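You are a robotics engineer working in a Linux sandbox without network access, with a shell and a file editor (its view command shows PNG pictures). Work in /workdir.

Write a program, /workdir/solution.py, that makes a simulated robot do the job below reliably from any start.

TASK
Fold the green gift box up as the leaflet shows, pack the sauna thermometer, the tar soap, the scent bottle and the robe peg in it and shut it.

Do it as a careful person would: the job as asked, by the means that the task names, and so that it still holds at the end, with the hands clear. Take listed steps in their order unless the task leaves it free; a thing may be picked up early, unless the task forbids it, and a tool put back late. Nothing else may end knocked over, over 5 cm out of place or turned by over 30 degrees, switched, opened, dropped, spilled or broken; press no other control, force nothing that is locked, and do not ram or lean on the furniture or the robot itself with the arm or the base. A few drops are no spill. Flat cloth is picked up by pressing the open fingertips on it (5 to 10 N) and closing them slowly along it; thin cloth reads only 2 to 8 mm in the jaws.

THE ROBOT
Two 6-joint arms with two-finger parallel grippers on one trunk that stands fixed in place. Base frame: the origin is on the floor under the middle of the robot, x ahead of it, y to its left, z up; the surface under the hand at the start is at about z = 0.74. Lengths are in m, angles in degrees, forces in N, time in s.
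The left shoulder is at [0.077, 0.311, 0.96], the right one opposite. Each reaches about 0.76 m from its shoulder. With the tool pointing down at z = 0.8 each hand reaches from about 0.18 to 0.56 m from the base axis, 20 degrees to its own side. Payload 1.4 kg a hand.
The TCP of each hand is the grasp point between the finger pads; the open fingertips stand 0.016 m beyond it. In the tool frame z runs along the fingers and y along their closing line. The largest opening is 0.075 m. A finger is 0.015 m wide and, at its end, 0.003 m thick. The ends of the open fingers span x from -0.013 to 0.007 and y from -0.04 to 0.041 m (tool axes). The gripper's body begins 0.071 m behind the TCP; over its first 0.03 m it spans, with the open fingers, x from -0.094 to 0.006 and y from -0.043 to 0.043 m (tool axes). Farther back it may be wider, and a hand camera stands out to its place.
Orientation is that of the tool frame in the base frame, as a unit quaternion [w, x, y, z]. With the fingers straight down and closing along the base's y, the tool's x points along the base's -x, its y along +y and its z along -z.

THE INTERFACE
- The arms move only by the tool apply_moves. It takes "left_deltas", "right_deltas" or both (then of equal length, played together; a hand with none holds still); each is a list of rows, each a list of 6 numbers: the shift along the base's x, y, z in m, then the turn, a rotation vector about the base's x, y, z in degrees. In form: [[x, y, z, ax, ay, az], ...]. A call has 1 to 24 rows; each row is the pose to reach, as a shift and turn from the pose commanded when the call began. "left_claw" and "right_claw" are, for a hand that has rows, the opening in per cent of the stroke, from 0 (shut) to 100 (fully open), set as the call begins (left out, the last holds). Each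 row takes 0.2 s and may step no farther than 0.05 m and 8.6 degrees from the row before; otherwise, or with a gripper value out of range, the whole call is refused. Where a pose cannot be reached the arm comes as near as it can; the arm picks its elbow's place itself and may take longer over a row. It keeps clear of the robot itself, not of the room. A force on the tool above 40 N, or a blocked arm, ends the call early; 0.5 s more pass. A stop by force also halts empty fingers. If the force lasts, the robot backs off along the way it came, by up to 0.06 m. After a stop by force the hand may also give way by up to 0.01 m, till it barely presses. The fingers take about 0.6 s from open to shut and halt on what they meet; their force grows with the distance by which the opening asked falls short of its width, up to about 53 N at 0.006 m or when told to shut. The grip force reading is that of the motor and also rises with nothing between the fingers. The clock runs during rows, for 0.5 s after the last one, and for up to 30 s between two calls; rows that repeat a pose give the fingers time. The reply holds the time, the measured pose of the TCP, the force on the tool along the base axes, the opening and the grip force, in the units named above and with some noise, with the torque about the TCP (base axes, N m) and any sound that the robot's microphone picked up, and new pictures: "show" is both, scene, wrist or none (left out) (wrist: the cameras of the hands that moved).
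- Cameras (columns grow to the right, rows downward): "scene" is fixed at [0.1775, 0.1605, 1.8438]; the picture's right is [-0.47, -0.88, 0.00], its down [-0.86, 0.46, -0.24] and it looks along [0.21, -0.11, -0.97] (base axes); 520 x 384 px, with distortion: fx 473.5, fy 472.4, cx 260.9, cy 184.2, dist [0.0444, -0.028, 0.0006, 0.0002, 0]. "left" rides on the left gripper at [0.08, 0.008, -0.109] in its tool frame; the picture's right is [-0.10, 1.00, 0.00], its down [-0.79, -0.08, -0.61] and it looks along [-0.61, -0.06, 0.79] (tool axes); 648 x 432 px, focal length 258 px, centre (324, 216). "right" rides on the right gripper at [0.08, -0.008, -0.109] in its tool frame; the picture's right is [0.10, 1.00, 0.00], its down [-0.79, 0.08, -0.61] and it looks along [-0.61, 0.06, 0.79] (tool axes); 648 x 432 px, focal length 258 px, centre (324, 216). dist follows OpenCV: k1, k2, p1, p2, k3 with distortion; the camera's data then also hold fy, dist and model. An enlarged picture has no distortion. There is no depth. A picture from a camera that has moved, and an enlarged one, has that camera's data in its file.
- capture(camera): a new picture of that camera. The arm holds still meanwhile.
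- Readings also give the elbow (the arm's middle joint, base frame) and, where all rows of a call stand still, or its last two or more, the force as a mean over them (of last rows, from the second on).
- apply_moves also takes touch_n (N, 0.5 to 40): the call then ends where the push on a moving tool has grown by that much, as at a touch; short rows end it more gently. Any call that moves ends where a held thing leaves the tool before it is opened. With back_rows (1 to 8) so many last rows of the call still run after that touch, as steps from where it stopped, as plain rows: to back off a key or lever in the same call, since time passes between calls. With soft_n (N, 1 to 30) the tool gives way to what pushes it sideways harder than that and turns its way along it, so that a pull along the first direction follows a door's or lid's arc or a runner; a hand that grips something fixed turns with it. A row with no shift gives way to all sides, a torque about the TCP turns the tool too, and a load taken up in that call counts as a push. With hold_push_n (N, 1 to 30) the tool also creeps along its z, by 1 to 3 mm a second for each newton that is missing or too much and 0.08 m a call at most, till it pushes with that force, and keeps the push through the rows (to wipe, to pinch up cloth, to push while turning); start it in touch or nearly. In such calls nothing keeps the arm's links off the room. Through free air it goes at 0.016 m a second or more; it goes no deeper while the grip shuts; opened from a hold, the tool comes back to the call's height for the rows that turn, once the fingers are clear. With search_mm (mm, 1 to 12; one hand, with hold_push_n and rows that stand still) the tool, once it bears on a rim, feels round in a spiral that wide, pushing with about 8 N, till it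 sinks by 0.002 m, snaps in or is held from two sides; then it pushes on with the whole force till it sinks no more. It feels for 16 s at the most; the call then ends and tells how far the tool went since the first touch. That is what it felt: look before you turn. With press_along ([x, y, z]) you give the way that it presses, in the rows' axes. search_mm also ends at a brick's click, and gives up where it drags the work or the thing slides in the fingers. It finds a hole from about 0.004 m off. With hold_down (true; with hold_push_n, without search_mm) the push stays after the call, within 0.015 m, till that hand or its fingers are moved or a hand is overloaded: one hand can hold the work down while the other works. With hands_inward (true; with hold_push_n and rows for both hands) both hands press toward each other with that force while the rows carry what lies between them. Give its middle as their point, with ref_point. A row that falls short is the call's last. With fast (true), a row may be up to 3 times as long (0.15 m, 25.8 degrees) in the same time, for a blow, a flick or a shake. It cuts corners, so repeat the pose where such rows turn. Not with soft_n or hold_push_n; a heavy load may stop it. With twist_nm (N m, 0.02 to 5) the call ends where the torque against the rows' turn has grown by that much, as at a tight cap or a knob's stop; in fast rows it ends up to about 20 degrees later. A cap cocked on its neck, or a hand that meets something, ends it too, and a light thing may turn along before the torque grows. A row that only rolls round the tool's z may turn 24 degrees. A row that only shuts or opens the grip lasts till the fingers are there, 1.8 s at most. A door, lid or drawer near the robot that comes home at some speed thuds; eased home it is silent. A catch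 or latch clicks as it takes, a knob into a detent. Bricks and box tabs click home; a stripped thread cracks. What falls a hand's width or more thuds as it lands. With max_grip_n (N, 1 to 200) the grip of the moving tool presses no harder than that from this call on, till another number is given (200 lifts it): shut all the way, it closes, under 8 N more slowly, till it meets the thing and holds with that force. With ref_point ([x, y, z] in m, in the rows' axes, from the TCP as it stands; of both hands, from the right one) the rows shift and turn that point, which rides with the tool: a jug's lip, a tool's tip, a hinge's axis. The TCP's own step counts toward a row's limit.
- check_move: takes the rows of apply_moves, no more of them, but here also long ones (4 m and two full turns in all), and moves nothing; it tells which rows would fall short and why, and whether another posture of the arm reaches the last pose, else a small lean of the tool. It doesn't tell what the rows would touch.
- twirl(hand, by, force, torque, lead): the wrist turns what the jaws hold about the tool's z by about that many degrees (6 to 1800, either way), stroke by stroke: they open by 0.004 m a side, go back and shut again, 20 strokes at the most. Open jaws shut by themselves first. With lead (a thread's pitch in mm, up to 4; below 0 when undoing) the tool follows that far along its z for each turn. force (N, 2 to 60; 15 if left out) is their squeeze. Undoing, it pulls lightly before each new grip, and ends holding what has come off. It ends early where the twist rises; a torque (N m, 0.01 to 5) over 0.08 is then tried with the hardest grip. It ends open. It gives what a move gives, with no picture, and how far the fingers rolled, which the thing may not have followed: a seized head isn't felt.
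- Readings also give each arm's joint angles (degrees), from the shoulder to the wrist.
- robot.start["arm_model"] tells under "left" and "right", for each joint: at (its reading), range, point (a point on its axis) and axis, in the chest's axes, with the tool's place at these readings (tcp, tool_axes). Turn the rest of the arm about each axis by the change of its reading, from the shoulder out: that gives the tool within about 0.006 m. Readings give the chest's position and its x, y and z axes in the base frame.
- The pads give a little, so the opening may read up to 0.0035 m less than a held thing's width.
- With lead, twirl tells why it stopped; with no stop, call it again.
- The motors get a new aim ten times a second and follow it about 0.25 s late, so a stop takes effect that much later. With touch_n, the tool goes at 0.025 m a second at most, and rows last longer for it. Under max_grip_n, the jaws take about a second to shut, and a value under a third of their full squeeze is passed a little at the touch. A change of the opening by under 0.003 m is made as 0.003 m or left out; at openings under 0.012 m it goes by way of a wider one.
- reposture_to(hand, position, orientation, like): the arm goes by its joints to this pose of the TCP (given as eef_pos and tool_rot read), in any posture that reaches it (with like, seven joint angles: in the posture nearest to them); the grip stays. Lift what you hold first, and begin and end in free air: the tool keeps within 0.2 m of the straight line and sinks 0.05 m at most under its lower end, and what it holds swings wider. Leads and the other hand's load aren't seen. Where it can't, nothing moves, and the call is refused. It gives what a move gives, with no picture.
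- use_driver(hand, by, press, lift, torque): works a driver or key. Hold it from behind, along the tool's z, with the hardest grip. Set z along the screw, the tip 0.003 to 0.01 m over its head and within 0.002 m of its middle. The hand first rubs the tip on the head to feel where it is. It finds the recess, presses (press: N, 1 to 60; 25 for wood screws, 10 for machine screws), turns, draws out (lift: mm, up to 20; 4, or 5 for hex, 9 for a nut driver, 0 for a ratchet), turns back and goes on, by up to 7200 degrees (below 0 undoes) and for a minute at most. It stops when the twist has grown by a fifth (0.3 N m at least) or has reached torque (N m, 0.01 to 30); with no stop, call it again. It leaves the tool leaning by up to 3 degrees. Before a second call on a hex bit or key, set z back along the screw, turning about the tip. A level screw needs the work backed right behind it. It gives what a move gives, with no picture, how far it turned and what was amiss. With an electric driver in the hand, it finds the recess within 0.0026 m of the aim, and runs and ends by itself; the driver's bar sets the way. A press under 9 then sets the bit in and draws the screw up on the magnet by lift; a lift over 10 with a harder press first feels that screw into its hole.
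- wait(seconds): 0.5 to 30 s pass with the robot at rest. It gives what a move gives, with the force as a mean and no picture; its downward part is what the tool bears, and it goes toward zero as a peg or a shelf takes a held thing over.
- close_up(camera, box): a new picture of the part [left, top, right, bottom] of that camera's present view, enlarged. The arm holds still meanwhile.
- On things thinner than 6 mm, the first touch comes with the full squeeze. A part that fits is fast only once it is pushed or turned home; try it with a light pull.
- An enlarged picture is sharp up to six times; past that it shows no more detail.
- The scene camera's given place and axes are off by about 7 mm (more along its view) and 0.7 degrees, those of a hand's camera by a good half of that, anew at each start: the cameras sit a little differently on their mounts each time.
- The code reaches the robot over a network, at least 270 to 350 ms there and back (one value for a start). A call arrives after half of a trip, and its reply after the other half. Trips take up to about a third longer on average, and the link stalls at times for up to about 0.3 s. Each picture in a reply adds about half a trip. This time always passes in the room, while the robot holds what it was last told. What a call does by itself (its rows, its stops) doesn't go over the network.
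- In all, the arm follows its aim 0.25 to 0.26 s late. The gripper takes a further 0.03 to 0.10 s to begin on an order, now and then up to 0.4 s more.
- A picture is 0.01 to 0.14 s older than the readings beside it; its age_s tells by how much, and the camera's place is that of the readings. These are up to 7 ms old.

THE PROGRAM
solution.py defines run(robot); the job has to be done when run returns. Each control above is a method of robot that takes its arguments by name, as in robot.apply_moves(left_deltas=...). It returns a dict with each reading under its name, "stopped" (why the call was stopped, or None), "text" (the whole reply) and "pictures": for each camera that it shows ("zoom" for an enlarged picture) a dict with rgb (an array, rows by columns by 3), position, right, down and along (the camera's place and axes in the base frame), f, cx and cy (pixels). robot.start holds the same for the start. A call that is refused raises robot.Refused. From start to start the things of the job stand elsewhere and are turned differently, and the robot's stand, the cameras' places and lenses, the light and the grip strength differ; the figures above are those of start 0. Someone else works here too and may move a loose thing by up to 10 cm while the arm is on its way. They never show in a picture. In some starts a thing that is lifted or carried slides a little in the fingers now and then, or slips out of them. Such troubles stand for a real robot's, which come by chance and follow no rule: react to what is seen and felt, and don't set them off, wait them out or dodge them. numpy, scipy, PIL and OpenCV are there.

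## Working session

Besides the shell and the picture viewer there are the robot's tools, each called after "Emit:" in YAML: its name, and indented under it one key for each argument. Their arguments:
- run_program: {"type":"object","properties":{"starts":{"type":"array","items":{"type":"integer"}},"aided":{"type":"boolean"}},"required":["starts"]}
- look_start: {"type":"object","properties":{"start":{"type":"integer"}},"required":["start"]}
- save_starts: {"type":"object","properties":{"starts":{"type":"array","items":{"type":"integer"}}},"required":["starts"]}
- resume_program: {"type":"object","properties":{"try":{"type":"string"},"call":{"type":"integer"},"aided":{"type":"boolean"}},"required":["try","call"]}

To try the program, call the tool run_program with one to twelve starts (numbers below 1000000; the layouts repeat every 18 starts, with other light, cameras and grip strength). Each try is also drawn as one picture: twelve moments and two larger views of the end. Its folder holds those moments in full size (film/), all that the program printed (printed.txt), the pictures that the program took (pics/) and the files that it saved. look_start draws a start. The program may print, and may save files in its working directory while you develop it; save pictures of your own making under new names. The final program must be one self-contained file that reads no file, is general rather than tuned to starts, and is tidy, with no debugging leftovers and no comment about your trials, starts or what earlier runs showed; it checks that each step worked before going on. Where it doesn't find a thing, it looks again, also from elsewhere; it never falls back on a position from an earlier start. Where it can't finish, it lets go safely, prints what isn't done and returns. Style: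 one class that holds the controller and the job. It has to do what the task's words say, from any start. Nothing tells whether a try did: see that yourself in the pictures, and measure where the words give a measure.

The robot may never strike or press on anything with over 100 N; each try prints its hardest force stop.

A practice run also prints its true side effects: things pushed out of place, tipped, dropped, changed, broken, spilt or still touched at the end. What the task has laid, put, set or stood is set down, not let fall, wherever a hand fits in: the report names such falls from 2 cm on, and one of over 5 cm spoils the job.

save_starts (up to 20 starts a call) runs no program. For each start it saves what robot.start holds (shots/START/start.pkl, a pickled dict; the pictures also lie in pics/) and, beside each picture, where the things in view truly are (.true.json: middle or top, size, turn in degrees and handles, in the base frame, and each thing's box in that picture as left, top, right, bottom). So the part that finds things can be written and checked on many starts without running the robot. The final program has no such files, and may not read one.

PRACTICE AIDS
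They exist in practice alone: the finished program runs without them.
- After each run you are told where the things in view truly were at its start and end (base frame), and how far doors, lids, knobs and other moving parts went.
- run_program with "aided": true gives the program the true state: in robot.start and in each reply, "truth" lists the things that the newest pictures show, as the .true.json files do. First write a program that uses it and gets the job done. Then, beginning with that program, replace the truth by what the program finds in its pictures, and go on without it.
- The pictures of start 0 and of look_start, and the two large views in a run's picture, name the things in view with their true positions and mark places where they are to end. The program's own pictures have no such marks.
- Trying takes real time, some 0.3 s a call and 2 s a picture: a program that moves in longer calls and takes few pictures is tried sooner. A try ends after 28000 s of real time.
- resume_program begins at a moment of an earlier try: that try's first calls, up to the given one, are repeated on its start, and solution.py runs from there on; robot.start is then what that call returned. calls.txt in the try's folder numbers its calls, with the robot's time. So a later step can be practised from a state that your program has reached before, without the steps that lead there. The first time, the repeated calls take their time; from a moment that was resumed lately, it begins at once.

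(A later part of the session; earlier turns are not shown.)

```bash
cd /workdir; wc -l dev/*.py; cat dev/core.py dev/boxmodel.py
```

```text
  109 dev/boxmodel.py
   16 dev/cal1.py
   34 dev/cal2.py
   11 dev/cal3.py
   28 dev/cal4.py
  119 dev/core.py
  187 dev/ctl.py
   36 dev/dry.py
  472 dev/ex.py
   36 dev/fitcoll.py
   34 dev/fold1.py
   41 dev/search.py
   39 dev/shape.py
   23 dev/tips.py
   31 dev/x1.py
   33 dev/x_cal.py
 1249 total
import numpy as np, cv2
from scipy.spatial.transform import Rotation as Rot

def rot(axis, deg):
    axis=np.asarray(axis,float)
    return Rot.from_rotvec(axis/np.linalg.norm(axis)*np.radians(deg)).as_matrix()
def pose(R=np.eye(3), p=(0,0,0)):
    T=np.eye(4); T[:3,:3]=R; T[:3,3]=p; return T
def about(point, axis, deg):
    R=rot(axis,deg); point=np.asarray(point,float); return pose(R, point-R@point)
def inv(T):
    return pose(T[:3,:3].T, -T[:3,:3].T@T[:3,3])
def apply(T,P):
    return np.asarray(P,float)@T[:3,:3].T+T[:3,3]
def rotvec(R): return Rot.from_matrix(R).as_rotvec()
def expm(w): return Rot.from_rotvec(w).as_matrix()
def quat(q): return Rot.from_quat([q[1],q[2],q[3],q[0]]).as_matrix()
def unit(v):
    v=np.asarray(v,float); return v/np.linalg.norm(v)
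X,Y,Z=np.eye(3)
DOWN=np.diag([-1.,1,-1])

class Kin:
    def __init__(s, model, chest):
        idx=[0,1,3,4,5,6]
        s.at=np.array(model['at'])[idx]; s.rng=np.array(model['range'])[idx]
        s.pt=apply(chest,np.array(model['point'])[idx]); s.ax=np.array(model['axis'])[idx]@chest[:3,:3].T
        s.ax/=np.linalg.norm(s.ax,axis=1)[:,None]
        U,_,V=np.linalg.svd(np.array(model['tool_axes']).T)
        s.T0=chest@pose(U@V,model['tcp'])
    def fk(s,q,full=False):
        M=np.eye(4); pts=[];axs=[]
        Rs=Rot.from_rotvec(s.ax*np.radians(q-s.at)[:,None]).as_matrix()
        for i in range(6):
            pts.append(M[:3,:3]@s.pt[i]+M[:3,3]); axs.append(M[:3,:3]@s.ax[i])
            M=M@pose(Rs[i],s.pt[i]-Rs[i]@s.pt[i])
        T=M@s.T0
        return (T,np.array(pts),np.array(axs)) if full else T
    def jac(s,q):
        T,p,a=s.fk(q,True)
        return T,np.vstack([np.cross(a,T[:3,3]-p).T,a.T])
    def ik(s,G,q=None,n=60):
        q=(s.at if q is None else q).copy()
        W=np.array([1,1,1,.2,.2,.2])
        for _ in range(n):
            T,J=s.jac(q)
            e=np.r_[G[:3,3]-T[:3,3],rotvec(G[:3,:3]@T[:3,:3].T)]
            if np.abs(e*W).max()<2e-5: break
            Jw=J*W[:,None]
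            d=np.degrees(np.linalg.solve(Jw.T@Jw+1e-4*np.eye(6),Jw.T@(e*W)))
            d*=min(1,20/np.abs(d).max())
            q=np.clip(q+d,s.rng[:,0],s.rng[:,1])
        return q,np.linalg.norm(e[:3]),np.degrees(np.linalg.norm(e[3:]))

def cam_pose(p):
    R=np.stack([p['right'],p['down'],p['along']],1); U,_,V=np.linalg.svd(R)
    return pose(U@V,p['position'])
def pixels(p,Pc):
    z=np.maximum(Pc[...,2],1e-3); x=Pc[...,0]/z; y=Pc[...,1]/z
    if 'dist' in p:
        k1,k2,p1,p2,k3=p['dist'];r=np.minimum(x*x+y*y,1.5);g=1+k1*r+k2*r*r+k3*r**3
        x,y=x*g+2*p1*x*y+p2*(r+2*x*x),y*g+p1*(r+2*y*y)+2*p2*x*y
    return np.stack([p['cx']+p['f']*x,p['cy']+p.get('fy',p['f'])*y],-1)

class Arms:
    """Absolute-pose front end."""
    def __init__(s, robot):
        s.robot=robot; st=robot.start; s.r=dict(st)
        chest=pose(np.array(st['chest axes']).T,st['chest position'])
        s.kin={h:Kin(st['arm_model'][h],chest) for h in ('left','right')} if 'arm_model' in st else None
        s.cmd={h:s.read(h) for h in ('left','right')}
        s.truth={}; s.note(st); s.log=[]
    def note(s,r):
        for t in r.get('truth',[]) or []:
            s.truth[t['name'].replace('green gift box ','')]=t
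    def read(s,h): return pose(quat(s.r[h+'_tool_rot']),s.r[h+'_eef_pos'])
    def q(s,h): return np.array(s.r[h+'_joint angles'])[[0,1,3,4,5,6]]
    def force(s,h): return np.array(s.r[h+'_contact_force'])
    def split(s,A,B,step,turn):
        w=rotvec(B[:3,:3]@A[:3,:3].T); d=B[:3,3]-A[:3,3]
        return max(1,int(np.ceil(max(np.linalg.norm(d)/step,np.degrees(np.linalg.norm(w))/turn)-1e-6)))
    def go(s,left=None,right=None,step=0.03,turn=7,hold=0,**kw):
        ways={h:(w if isinstance(w,list) else [w]) for h,w in (('left',left),('right',right)) if w is not None}
        n=max(len(w) for w in ways.values())
        rows={h:[] for h in ways}; cur={h:s.cmd[h] for h in ways}
        for i in range(n):
            nxt={h:w[min(i,len(w)-1)] for h,w in ways.items()}
            m=max(s.split(cur[h],nxt[h],step,turn) for h in ways)
            for h in ways:
                A,B=cur[h],nxt[h]; w=rotvec(B[:3,:3]@A[:3,:3].T)
                rows[h]+=[pose(expm(w*k/m)@A[:3,:3],A[:3,3]+(B[:3,3]-A[:3,3])*k/m) for k in range(1,m+1)]
            cur=nxt
        for h in ways: rows[h]+=[rows[h][-1]]*hold
        N=len(rows[h])
        for i in range(0,N,24):
            a=dict(kw)
            if i+24<N: a.pop('show',None)
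            for h in ways:
                A=s.cmd[h]
                a[h+'_deltas']=[np.r_[T[:3,3]-A[:3,3],np.degrees(rotvec(T[:3,:3]@A[:3,:3].T))].tolist() for T in rows[h][i:i+24]]
            r=s.robot.apply_moves(**a); s.r.update(r); s.note(r)
            for h in ways: s.cmd[h]=rows[h][min(i+24,N)-1]
            if r['stopped']:
                print('STOPPED',r['stopped'])
                for h in ways: s.cmd[h]=s.read(h)
                break
        return r
    def snap(s,cam):
        r=s.robot.capture(camera=cam); s.note(r); return r['pictures'][cam]
    def box(s):
        b=s.truth['green gift box']
        return pose(rot(Z,b['yaw']),[b['centre'][0],b['centre'][1],0.74])
    def angles(s):
        return {k:t['now'] for k,t in s.truth.items() if 'now' in t}
def tool(p,yaw=0,tilt=0,toward=0):
    """fingers down, turned by yaw; then leaned by tilt so that they point toward the heading 'toward'."""
    d=rot(Z,toward)@X
    return pose(rot(np.cross(d,Z),tilt)@rot(Z,yaw)@DOWN,p)
np.set_printoptions(precision=4,suppress=True,linewidth=200)
from core import *
from scipy import ndimage
TH=0.003
def mirror(P): return [(-x,y) for x,y in P][::-1]
def sym(P): return P+mirror(P)
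def _panels():
    # name: parent, pivot (x, y), axis, outline in mm in the flat blank (counter-clockwise)
    P={'base':(None,None,None,sym([(101.5,-81.5),(101.5,81.5)])),
       'front':('base',(0,-81.5),-X,sym([(103.6,-129.6),(103.6,-86),(101.5,-81.5)])),
       'top':('front',(0,-129.6),-X,sym([(99.3,-136.3),(99.7,-129.6)])),
       'inner':('top',(0,-136.3),-X,sym([(39,-183),(41,-186),(72,-186),(74,-183),(96.5,-183),(99.3,-136.3)])),
       'back':('base',(0,81.5),X,sym([(101.5,81.5),(101.5,129.7)])),
       'lid':('back',(0,129.7),X,sym([(97.7,129.7),(97.7,282.7)])),
       'flap':('lid',(0,282.7),X,sym([(92,282.7),(80.5,322.4)]))}
    for s,n in ((1,'R'),(-1,'L')):
        f=(lambda Q:Q) if s>0 else mirror
        P['side'+n]=('base',(101.5*s,0),-Y*s,f([(101.5,-79),(150,-79),(150,79),(101.5,79)]))
        P['fear'+n]=('side'+n,(0,-78.2),-X,f([(105.2,-138.6),(138.4,-138.6),(148.2,-119.5),(148.2,-79),(105.2,-79)]))
        P['bear'+n]=('side'+n,(0,78.2),X,f([(105,79),(148.2,79),(148.2,114.5),(138,133.7),(105,133.7)]))
        P['wing'+n]=('lid',(97.2*s,0),-Y*s,f([(97.7,136.3),(105,137.5),(113,142.5),(121,151),(129,163.5),(137.2,179.5),(137.2,261),(97.7,276)]))
    return {k:(a,None if b is None else np.array([b[0],b[1],TH*500])/1000,c,np.array(d)/1000) for k,(a,b,c,d) in P.items()}
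PANELS=_panels()
NAMES={'front wall':'front','wall top':'top','inner wall':'inner','back wall':'back','lid':'lid','lid flap':'flap','right side':'sideR','left side':'sideL','right front ear':'fearR','left front ear':'fearL','right back ear':'bearR','left back ear':'bearL','right lid wing':'wingR','left lid wing':'wingL'}
def frames(ang):
    F={}
    for k,(par,pv,ax,_) in PANELS.items():
        F[k]=np.eye(4) if par is None else F[par]@about(pv,ax,ang.get(k,0.))
    return F
def greenness(rgb):
    f=rgb.astype(np.float32)
    return (f[...,1]-f[...,0])/(f[...,1]+f[...,0]+12)
def flat_outline(gap=0.003):
    """points and outward normals on the blank's free edge"""
    polys=[(p[3]*1000).astype(np.float32) for p in PANELS.values()]
    pts=[];nrm=[]
    for *_,O in PANELS.values():
        for a,b in zip(O,np.roll(O,-1,0)):
            L=np.linalg.norm(b-a); n=np.array([b[1]-a[1],a[0]-b[0]])/L; m=max(1,int(L/gap))
            for t in (np.arange(m)+.5)/m:
                p=a+(b-a)*t
                if all(cv2.pointPolygonTest(Q,tuple(map(float,(p+n*d)*1000)),False)<0 for Q in polys for d in (.001,.004,.007)):
                    pts.append(p);nrm.append(n)
    return np.array(pts),np.array(nrm)
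OUT,OUTN=flat_outline()
def sample(img,uv):
    return ndimage.map_coordinates(img,[uv[...,1]-.5,uv[...,0]-.5],order=1,mode='nearest')
def balanced(pic):
    im=pic['rgb'].astype(np.float32)
    g=pic.get('white')
    if g is None: g=im[350:420,240:400].reshape(-1,3).mean(0)
    return im*(g[1]/g)
def fit_flat(pic,T,prior=(0.02,0.1),draw=None,th=TH):
    """T: box frame in the camera frame, refined."""
    rgb=balanced(pic); H,W=rgb.shape[:2]
    G=cv2.GaussianBlur(greenness(rgb),(0,0),.7); V=rgb.mean(2); D=cv2.GaussianBlur(rgb[...,0]-rgb[...,1],(0,0),.6)
    T0=T.copy()
    for reach in (30,20,12,8,5,4,3,3):
        P=np.c_[OUT,np.full(len(OUT),th)]; N=np.c_[OUTN,np.zeros(len(OUT))]
        eye=inv(T)[:3,3]
        P[((eye-P)*N).sum(1)>0,2]=0
        Pc=apply(T,P); uv=pixels(pic,Pc)
        t=pixels(pic,apply(T,P+np.cross(Z,N)*.001))-uv; n=np.c_[t[:,1],-t[:,0]]/np.linalg.norm(t,axis=1)[:,None]
        n*=np.sign(((pixels(pic,apply(T,P+N*.001))-uv)*n).sum(1))[:,None]
        ok=(Pc[:,2]>.03)&(uv>3).all(1)&(uv<[W-3,H-3]).all(1)
        s=np.arange(-reach-3,reach+3.01,.5)
        L=uv[:,None]+n[:,None]*s[None,:,None]
        g=sample(G,L); d=sample(D,L)
        score=(d[:,8:-4]-d[:,4:-8])*((g[:,:-12]>.06)&(g[:,12:]<-.02))
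        score=score*((L[:,12:]>1).all(2)&(L[:,12:]<[W-1,H-1]).all(2))
        k=np.clip(score.argmax(1),1,score.shape[1]-2); i=np.arange(len(k))
        a,b,c=score[i,k-1],score[i,k],score[i,k+1]
        off=s[6:-6][k]+.25*np.clip((a-c)/np.minimum(a-2*b+c,-1e-6),-1,1)
        ok&=b>8
        if ok.sum()<20: return T,0,9,None
        P,n,tgt=P[ok],n[ok],(uv+n*off[:,None])[ok]
        for it in range(5):
            Pc=apply(T,P); uv=pixels(pic,Pc); r=((tgt-uv)*n).sum(1)
            J=np.stack([((pixels(pic,Pc+1e-5*e)-uv)*n).sum(1)/1e-5 for e in np.eye(3)],1)
            J=np.c_[J,np.cross(Pc,J)]
            w=1/(1+(r/max(.6,reach/5))**2)
            E=T@inv(T0); e0=np.r_[E[:3,3],rotvec(E[:3,:3])]
            Lp=np.diag([1/prior[0]**2]*3+[1/prior[1]**2]*3)
            Hs=J.T@(J*w[:,None])+Lp
            dx=np.linalg.solve(Hs,J.T@(w*r)-Lp@e0)
            T=pose(expm(dx[3:]),dx[:3])@T
    if draw is not None:
        for u in pixels(pic,apply(T,np.c_[OUT,np.full(len(OUT),th)])): 
            if 0<u[0]<W and 0<u[1]<H: draw[int(u[1]),int(u[0])]=(255,255,0)
        for u in tgt: 
            if 0<u[0]<W and 0<u[1]<H: draw[int(u[1]),int(u[0])]=(255,0,0)
    return T,(np.abs(r)<1).sum(),np.sqrt((w*r*r).sum()/w.sum()),np.linalg.inv(Hs)
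def finger_tips(pic,white,guess):
    """apex pixel of each finger near the guessed pixels"""
    im=pic['rgb'].astype(np.float32)*(white[1]/white); k=pic['f']/257.6
    up=int(max(1,round(4/k)))
    im=cv2.resize(im,None,fx=up,fy=up,interpolation=cv2.INTER_CUBIC); k*=up
    im=cv2.GaussianBlur(im,(0,0),k*.25)
    g=im[...,1]; out=[]
    for u in guess*up:
        x0,y0=int(max(0,u[0]-24*k)),int(max(0,u[1]-24*k))
        w=im[y0:int(u[1]+34*k),x0:int(u[0]+24*k)]
        dark=(np.abs(greenness(w))<.09)&(w[...,1]<1.45*white[1]+12)
        dark=cv2.morphologyEx(dark.astype(np.uint8),cv2.MORPH_OPEN,np.ones((int(1.3*k),)*2,np.uint8))
        n,lab=cv2.connectedComponents(dark)
        ids=np.bincount(lab[-1],minlength=n); ids[0]=0
        ys,xs=np.nonzero(lab==ids.argmax())
        top=ys<ys.min()+2.5*k
        out.append([(x0+xs[top].mean()+.5)/up,(y0+ys.min())/up])
    return np.array(out)
```

```bash
cd /workdir; cat dev/ctl.py
```

```text
from boxmodel import *
from scipy.optimize import least_squares
import pickle, os
TIP=pose(p=[0,0,.016])
MOUNT={'left':pose(expm(np.radians([-28.4346,-31.37,91.7433])),[.08,.008,-.1092]),'right':pose(expm(np.radians([-30.5651,-27.7386,81.0926])),[.08,-.008,-.1092])}
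BAND=np.array([.25,.85,.45,.42,.45,.42]); BIAS=np.array([0,.15,0,0,0,0])
KP=np.array([80,80,80,10,10,10.])
FLEX=np.array([.02,.02,.02,.7,.7,.7])
APEX=np.array([.0063,.0018,.0152]); PLAY=np.array([.15,.06,.04,.04,.07,.05])
class Hand:
    def __init__(s,name,model,chest):
        s.name=name; s.kin=Kin(model,chest); s.off=np.zeros(6); s.mount=MOUNT[name].copy(); s.lean=np.zeros(6)
        s.views=[]; s.tips=[]; s.shift=np.zeros(3); s.F=np.zeros(6)
    def update(s,r):
        n=s.name
        s.read=pose(quat(r[n+'_tool_rot']),r[n+'_eef_pos']); s.qr=np.array(r[n+'_joint angles'])[[0,1,3,4,5,6]]
        s.force=np.array(r[n+'_contact_force']); s.width=r[n+'_grip_width']
    def sag(s,q):
        T,p,a=s.kin.fk(q,True); d=np.zeros(6)
        d[3]=.7*a[3]@np.cross(p[4]+apply(T,[-.044,0,-.1])-2*p[3],[0,0,-9.81*.7])
        return d
    def state(s):
        return s.qr+s.sag(s.qr)-PLAY*s.lean-FLEX*s.torque(s.qr,s.F), inv(s.kin.fk(s.qr))@s.read
    def true(s):
        q,D=s.state()
        return pose(p=s.shift)@s.kin.fk(q+s.off)@D
    @property
    def tip(s): return s.true()@TIP
    def resync(s):
        s.cmd=s.read.copy(); s.F=np.zeros(6); s.lean[:]=0; s.q=s.state()[0]+s.off
    def torque(s,q,F):
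        T,p,a=s.kin.fk(q,True)
        return np.cross(a,(T@TIP)[:3,3]-p)@F[:3]+a@F[3:]
    def give(s,q,F): return s.torque(q,F)*(np.degrees(1/KP)+FLEX)
    def fk(s,q): return pose(p=s.shift)@s.kin.fk(q)@TIP
    @property
    def goal(s): return s.fk(s.q)
    def solve(s,T,q=None):
        q,e,er=s.kin.ik(pose(p=-s.shift)@T@inv(TIP),s.q if q is None else q)
        ok=e<.001 and er<.3 and ((q-s.off>s.kin.rng[:,0]+2)&(q-s.off<s.kin.rng[:,1]-2)).all()
        return q,ok
class Ctl:
    def __init__(s,robot,key=None):
        s.robot=robot; st=robot.start; s.truth={}; s.r=st
        if 'arm_model' not in st or key:
            st0=pickle.load(open(f'/workdir/shots/{key}/start.pkl','rb'))
        else: st0=st
        chest=pose(p=[0,0,.96])
        s.hands={h:Hand(h,st0['arm_model'][h],chest) for h in ('left','right')}
        s.L,s.R=s.hands['left'],s.hands['right']
        for h in s.hands.values():
            h.update(st); h.white=st0['pictures'][h.name]['rgb'][350:420,240:400].reshape(-1,3).mean(0)
        s.B=None; s.boxprior=np.array([.2,.2,.2])
        if key is not None and os.path.exists(f'/workdir/dev/cal_{key}.pkl'):
            c=pickle.load(open(f'/workdir/dev/cal_{key}.pkl','rb')); s.B=c['B']
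            for h in s.hands.values(): h.off,h.mount,h.shift=c[h.name]
        for h in s.hands.values(): h.resync()
        s.note(st)
    def note(s,r):
        for t in r.get('truth',[]) or []:
            s.truth[t['name'].replace('green gift box ','')]=t
    def box(s):
        b=s.truth['green gift box']
        return pose(rot(Z,b['yaw']),[b['centre'][0],b['centre'][1],0.74])
    def state(s):
        b=s.truth['green gift box']
        return f"box {b['centre']} {b['yaw']} tilt {b['tilt']} "+' '.join(f"{v}={s.truth[k]['now']:.0f}" for k,v in NAMES.items() if k in s.truth and abs(s.truth[k]['now'])>.5)
    def send(s,Q,ff=1,**kw):
        """Q: hand -> rows of true joint angles"""
        rows={h:[] for h in Q}; last={h:h.cmd for h in Q}
        for items in zip(*Q.values()):
            nxt={}
            for h,(q,F) in zip(Q,items):
                h.lean=np.clip(h.lean+(q-h.q)/.25,-1,1); h.q=q; h.F=F
                nxt[h]=h.kin.fk(q-h.off-h.sag(q)+ff*(BAND+PLAY)*h.lean-BIAS+h.give(q,F))
            W={h:rotvec(nxt[h][:3,:3]@last[h][:3,:3].T) for h in Q}
            m=int(max(max(np.linalg.norm(nxt[h][:3,3]-last[h][:3,3])/.048,np.degrees(np.linalg.norm(W[h]))/8.3) for h in Q))+1
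            for h in Q: rows[h]+=[pose(expm(W[h]*k/m)@last[h][:3,:3],last[h][:3,3]+(nxt[h][:3,3]-last[h][:3,3])*k/m) for k in range(1,m+1)]
            last=nxt
        N=len(rows[h]); m=int(np.ceil(N/np.ceil(N/24)))
        for i in range(0,N,m):
            a=dict(kw)
            if i+m<N: a.pop('show',None)
            for h in Q:
                a[h.name+'_deltas']=[np.r_[T[:3,3]-h.cmd[:3,3],np.degrees(rotvec(T[:3,:3]@h.cmd[:3,:3].T))].tolist() for T in rows[h][i:i+m]]
                h.cmd=rows[h][i:i+m][-1]
            r=s.robot.apply_moves(**a); s.r=r; s.note(r)
            for h in s.hands.values(): h.update(r)
            extra=[l for l in r['text'].split('\n') if not l.startswith(('t:','left_','right_','chest','left joints','right joints','stops so far'))]
            if extra: print('   TEXT',extra)
            if r['stopped']:
                print('   STOPPED',r['stopped'])
                for h in s.hands.values(): h.resync()
                break
            for h in Q:
                if h.name+' hand out of reach' in r['text']: h.resync(); raise SystemExit('out of reach')
        return r
    def go(s,left=None,right=None,step=0.03,turn=6,hold=0,joint=False,dF=3,**kw):
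        ways={s.hands[h]:(w if isinstance(w,list) else [w]) for h,w in (('left',left),('right',right)) if w is not None}
        ways={h:[(x[0],np.r_[x[1],np.cross(x[2]-x[0][:3,3],x[1])+(x[3] if len(x)>3 else 0) if len(x)>2 else np.zeros(3)]) if isinstance(x,tuple) else (x,np.zeros(6)) for x in w] for h,w in ways.items()}
        Q={h:[] for h in ways}; q={h:h.q for h in ways}; F={h:h.F for h in ways}
        for i in range(max(len(w) for w in ways.values())):
            A={h:h.fk(q[h]) for h in ways}; B={h:w[min(i,len(w)-1)][0] for h,w in ways.items()}; G={h:w[min(i,len(w)-1)][1] for h,w in ways.items()}
            W={h:rotvec(B[h][:3,:3]@A[h][:3,:3].T) for h in ways}
            m=max(1,*[int(np.ceil(max(np.linalg.norm(B[h][:3,3]-A[h][:3,3])/step,np.degrees(np.linalg.norm(W[h]))/turn,np.linalg.norm(G[h]-F[h])/dF)-1e-2)) for h in ways])
            if joint:
                q1={h:h.solve(B[h],h.kin.at if joint=='home' else q[h]) for h in ways}
                for h in ways:
                    if not q1[h][1]: raise RuntimeError(f'unreachable {h.name} {q1[h][0]}')
                while True:
                    P={h:[q[h]+(q1[h][0]-q[h])*k/m for k in range(m+1)] for h in ways}
                    Ts=[[h.kin.fk(x) for x in P[h]] for h in ways]
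                    if all(np.linalg.norm(a[:3,3]-b[:3,3])<step*1.05 and np.degrees(np.linalg.norm(rotvec(a[:3,:3].T@b[:3,:3])))<turn*1.05 for T in Ts for a,b in zip(T,T[1:])): break
                    m+=1
                for h in ways: Q[h]+=[(P[h][k],F[h]+(G[h]-F[h])*k/m) for k in range(1,m+1)]; q[h]=P[h][-1]
            else:
              for h in ways:
                for k in range(1,m+1):
                    T=pose(expm(W[h]*k/m)@A[h][:3,:3],A[h][:3,3]+(B[h][:3,3]-A[h][:3,3])*k/m)
                    q[h],ok=h.solve(T,q[h])
                    if not ok: raise RuntimeError(f'unreachable {h.name} {q[h]} {T[:3,3]}')
                    Q[h].append((q[h],F[h]+(G[h]-F[h])*k/m))
            F=G
        for h in ways: Q[h]+=[Q[h][-1]]*hold
        return s.send(Q,**kw)
    def move(s,h,way,claw=None,**kw):
        if claw is not None: kw[h.name+'_claw']=claw
        return s.go(**{h.name:way},**kw)
    def snap(s,cam):
        r=s.robot.capture(camera=cam); s.note(r); p=r['pictures'][cam]
        if cam in s.hands: p['white']=s.hands[cam].white
        return p
    def zoom(s,P,half=45,cam='scene'):
        p=s.robot.start['pictures']['scene'] if not hasattr(s,'scene') else s.scene
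        u=pixels(p,apply(inv(cam_pose(p)),P))
        u=np.clip(u,[half,half*.74],[520-half,384-half*.74])
        r=s.robot.close_up(camera=cam,box=[float(u[0]-half),float(u[1]-half*.738),float(u[0]+half),float(u[1]+half*.738)]); s.note(r)
        return r['pictures']['zoom']
    def measure_tips(s,h):
        r=s.robot.close_up(camera=h.name,box=[216,130,432,274]); p=r['pictures']['zoom']
        E=inv(h.read)@cam_pose(p); sub=inv(MOUNT[h.name])@E; sub[:3,3]=0
        Rz=MOUNT[h.name][:3,:3].T@E[:3,:3]
        P=np.array([APEX*[1,-1,1]-[0,h.width/2,0],APEX+[0,h.width/2,0]])
        t=finger_tips(p,h.white,pixels(p,apply(inv(E),P)))
        d=np.c_[(t-[p['cx'],p['cy']])/p['f'],[1,1]]
        h.tips.append((h.width,d,Rz))
    def view(s,h):
        p=s.snap(h.name); C=h.true()@h.mount
        T,n,rms,cov=fit_flat(p,inv(C)@s.B)
        if n>60: h.views.append((*h.state(),T,cov))
        return n,rms
    def calibrate(s):
        H=list(s.hands.values()); B0=s.B
        def res(x,raw=False):
            Bw=about(B0[:3,3],Z,x[30])@pose(p=[x[31]/1000,x[32]/1000,0])@B0; r=[]
            for i,h in enumerate(H):
                y=x[15*i:15*i+15]; M=MOUNT[h.name]@pose(expm(np.radians(y[9:12])),y[6:9]/1000); A=inv(Bw)@pose(p=y[12:]/1000)
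                for q,D,T,cov in h.views:
                    E=T@A@h.kin.fk(q+y[:6])@D@M; e=np.r_[E[:3,3],rotvec(E[:3,:3])]
                    r.append(np.r_[(apply(E,[0,0,.15])-[0,0,.15])*1000,np.degrees(e[3:])] if raw else np.linalg.solve(np.linalg.cholesky(cov*.3+np.diag([.0005**2]*3+[.0015**2]*3)),e))
                if raw: continue
                for w,d,Rz in h.tips[:1]:
                    P=apply(inv(M),[APEX*[1,-1,1]-[0,w/2,0],APEX+[0,w/2,0]])
                    r.append((P[:,:2]/P[:,2:]-d[:,:2]).ravel()/.001)
                r+=[y[:6]/2.5,y[6:9]/4.5,y[9:12]/.45,y[12:]/5]
            return np.array(r) if raw else np.concatenate(r+[x[30:]/s.boxprior])
        o=least_squares(res,np.zeros(33),loss='soft_l1'); x=o.x
        for i,h in enumerate(H):
            y=x[15*i:15*i+15]; h.q=h.q+y[:6]-h.off; h.off=y[:6]; h.shift=y[12:]/1000; h.mount=MOUNT[h.name]@pose(expm(np.radians(y[9:12])),y[6:9]/1000)
            print(h.name,y.round(2))
        s.B=about(B0[:3,3],Z,x[30])@pose(p=[x[31]/1000,x[32]/1000,0])@B0
        print('box shift',x[30:].round(2),'cost',round(o.cost,1),'mean res',np.abs(res(x,True)).mean(0).round(2))
    def tbox(s):
        """box pose from the truth: least squares over the pivots seen lately"""
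        b=s.truth['green gift box']; B=s.box()
        T=s.r.get('truth') or []
        fresh={t['name'].replace('green gift box ',''):t for t in T}
        ang={v:s.truth[k]['now'] for k,v in NAMES.items() if k in s.truth}; F=frames(ang)
        P=[[0,0]];Q=[b['centre'][:2]]
        for k,v in NAMES.items():
            if k in fresh and v in ('front','back','sideL','sideR','lid','flap','top','inner'):
                P.append(apply(F[v],PANELS[v][1])[:2]); Q.append(fresh[k]['pivot'][:2])
        P=np.array(P);Q=np.array(Q)
        if len(P)<3: return B
        p=P-P.mean(0);q=Q-Q.mean(0); a=np.degrees(np.arctan2((p[:,0]*q[:,1]-p[:,1]*q[:,0]).sum(),(p*q).sum()))
        R=rot(Z,a); t=Q.mean(0)-R[:2,:2]@P.mean(0)
        return pose(R,[t[0],t[1],.74])
```

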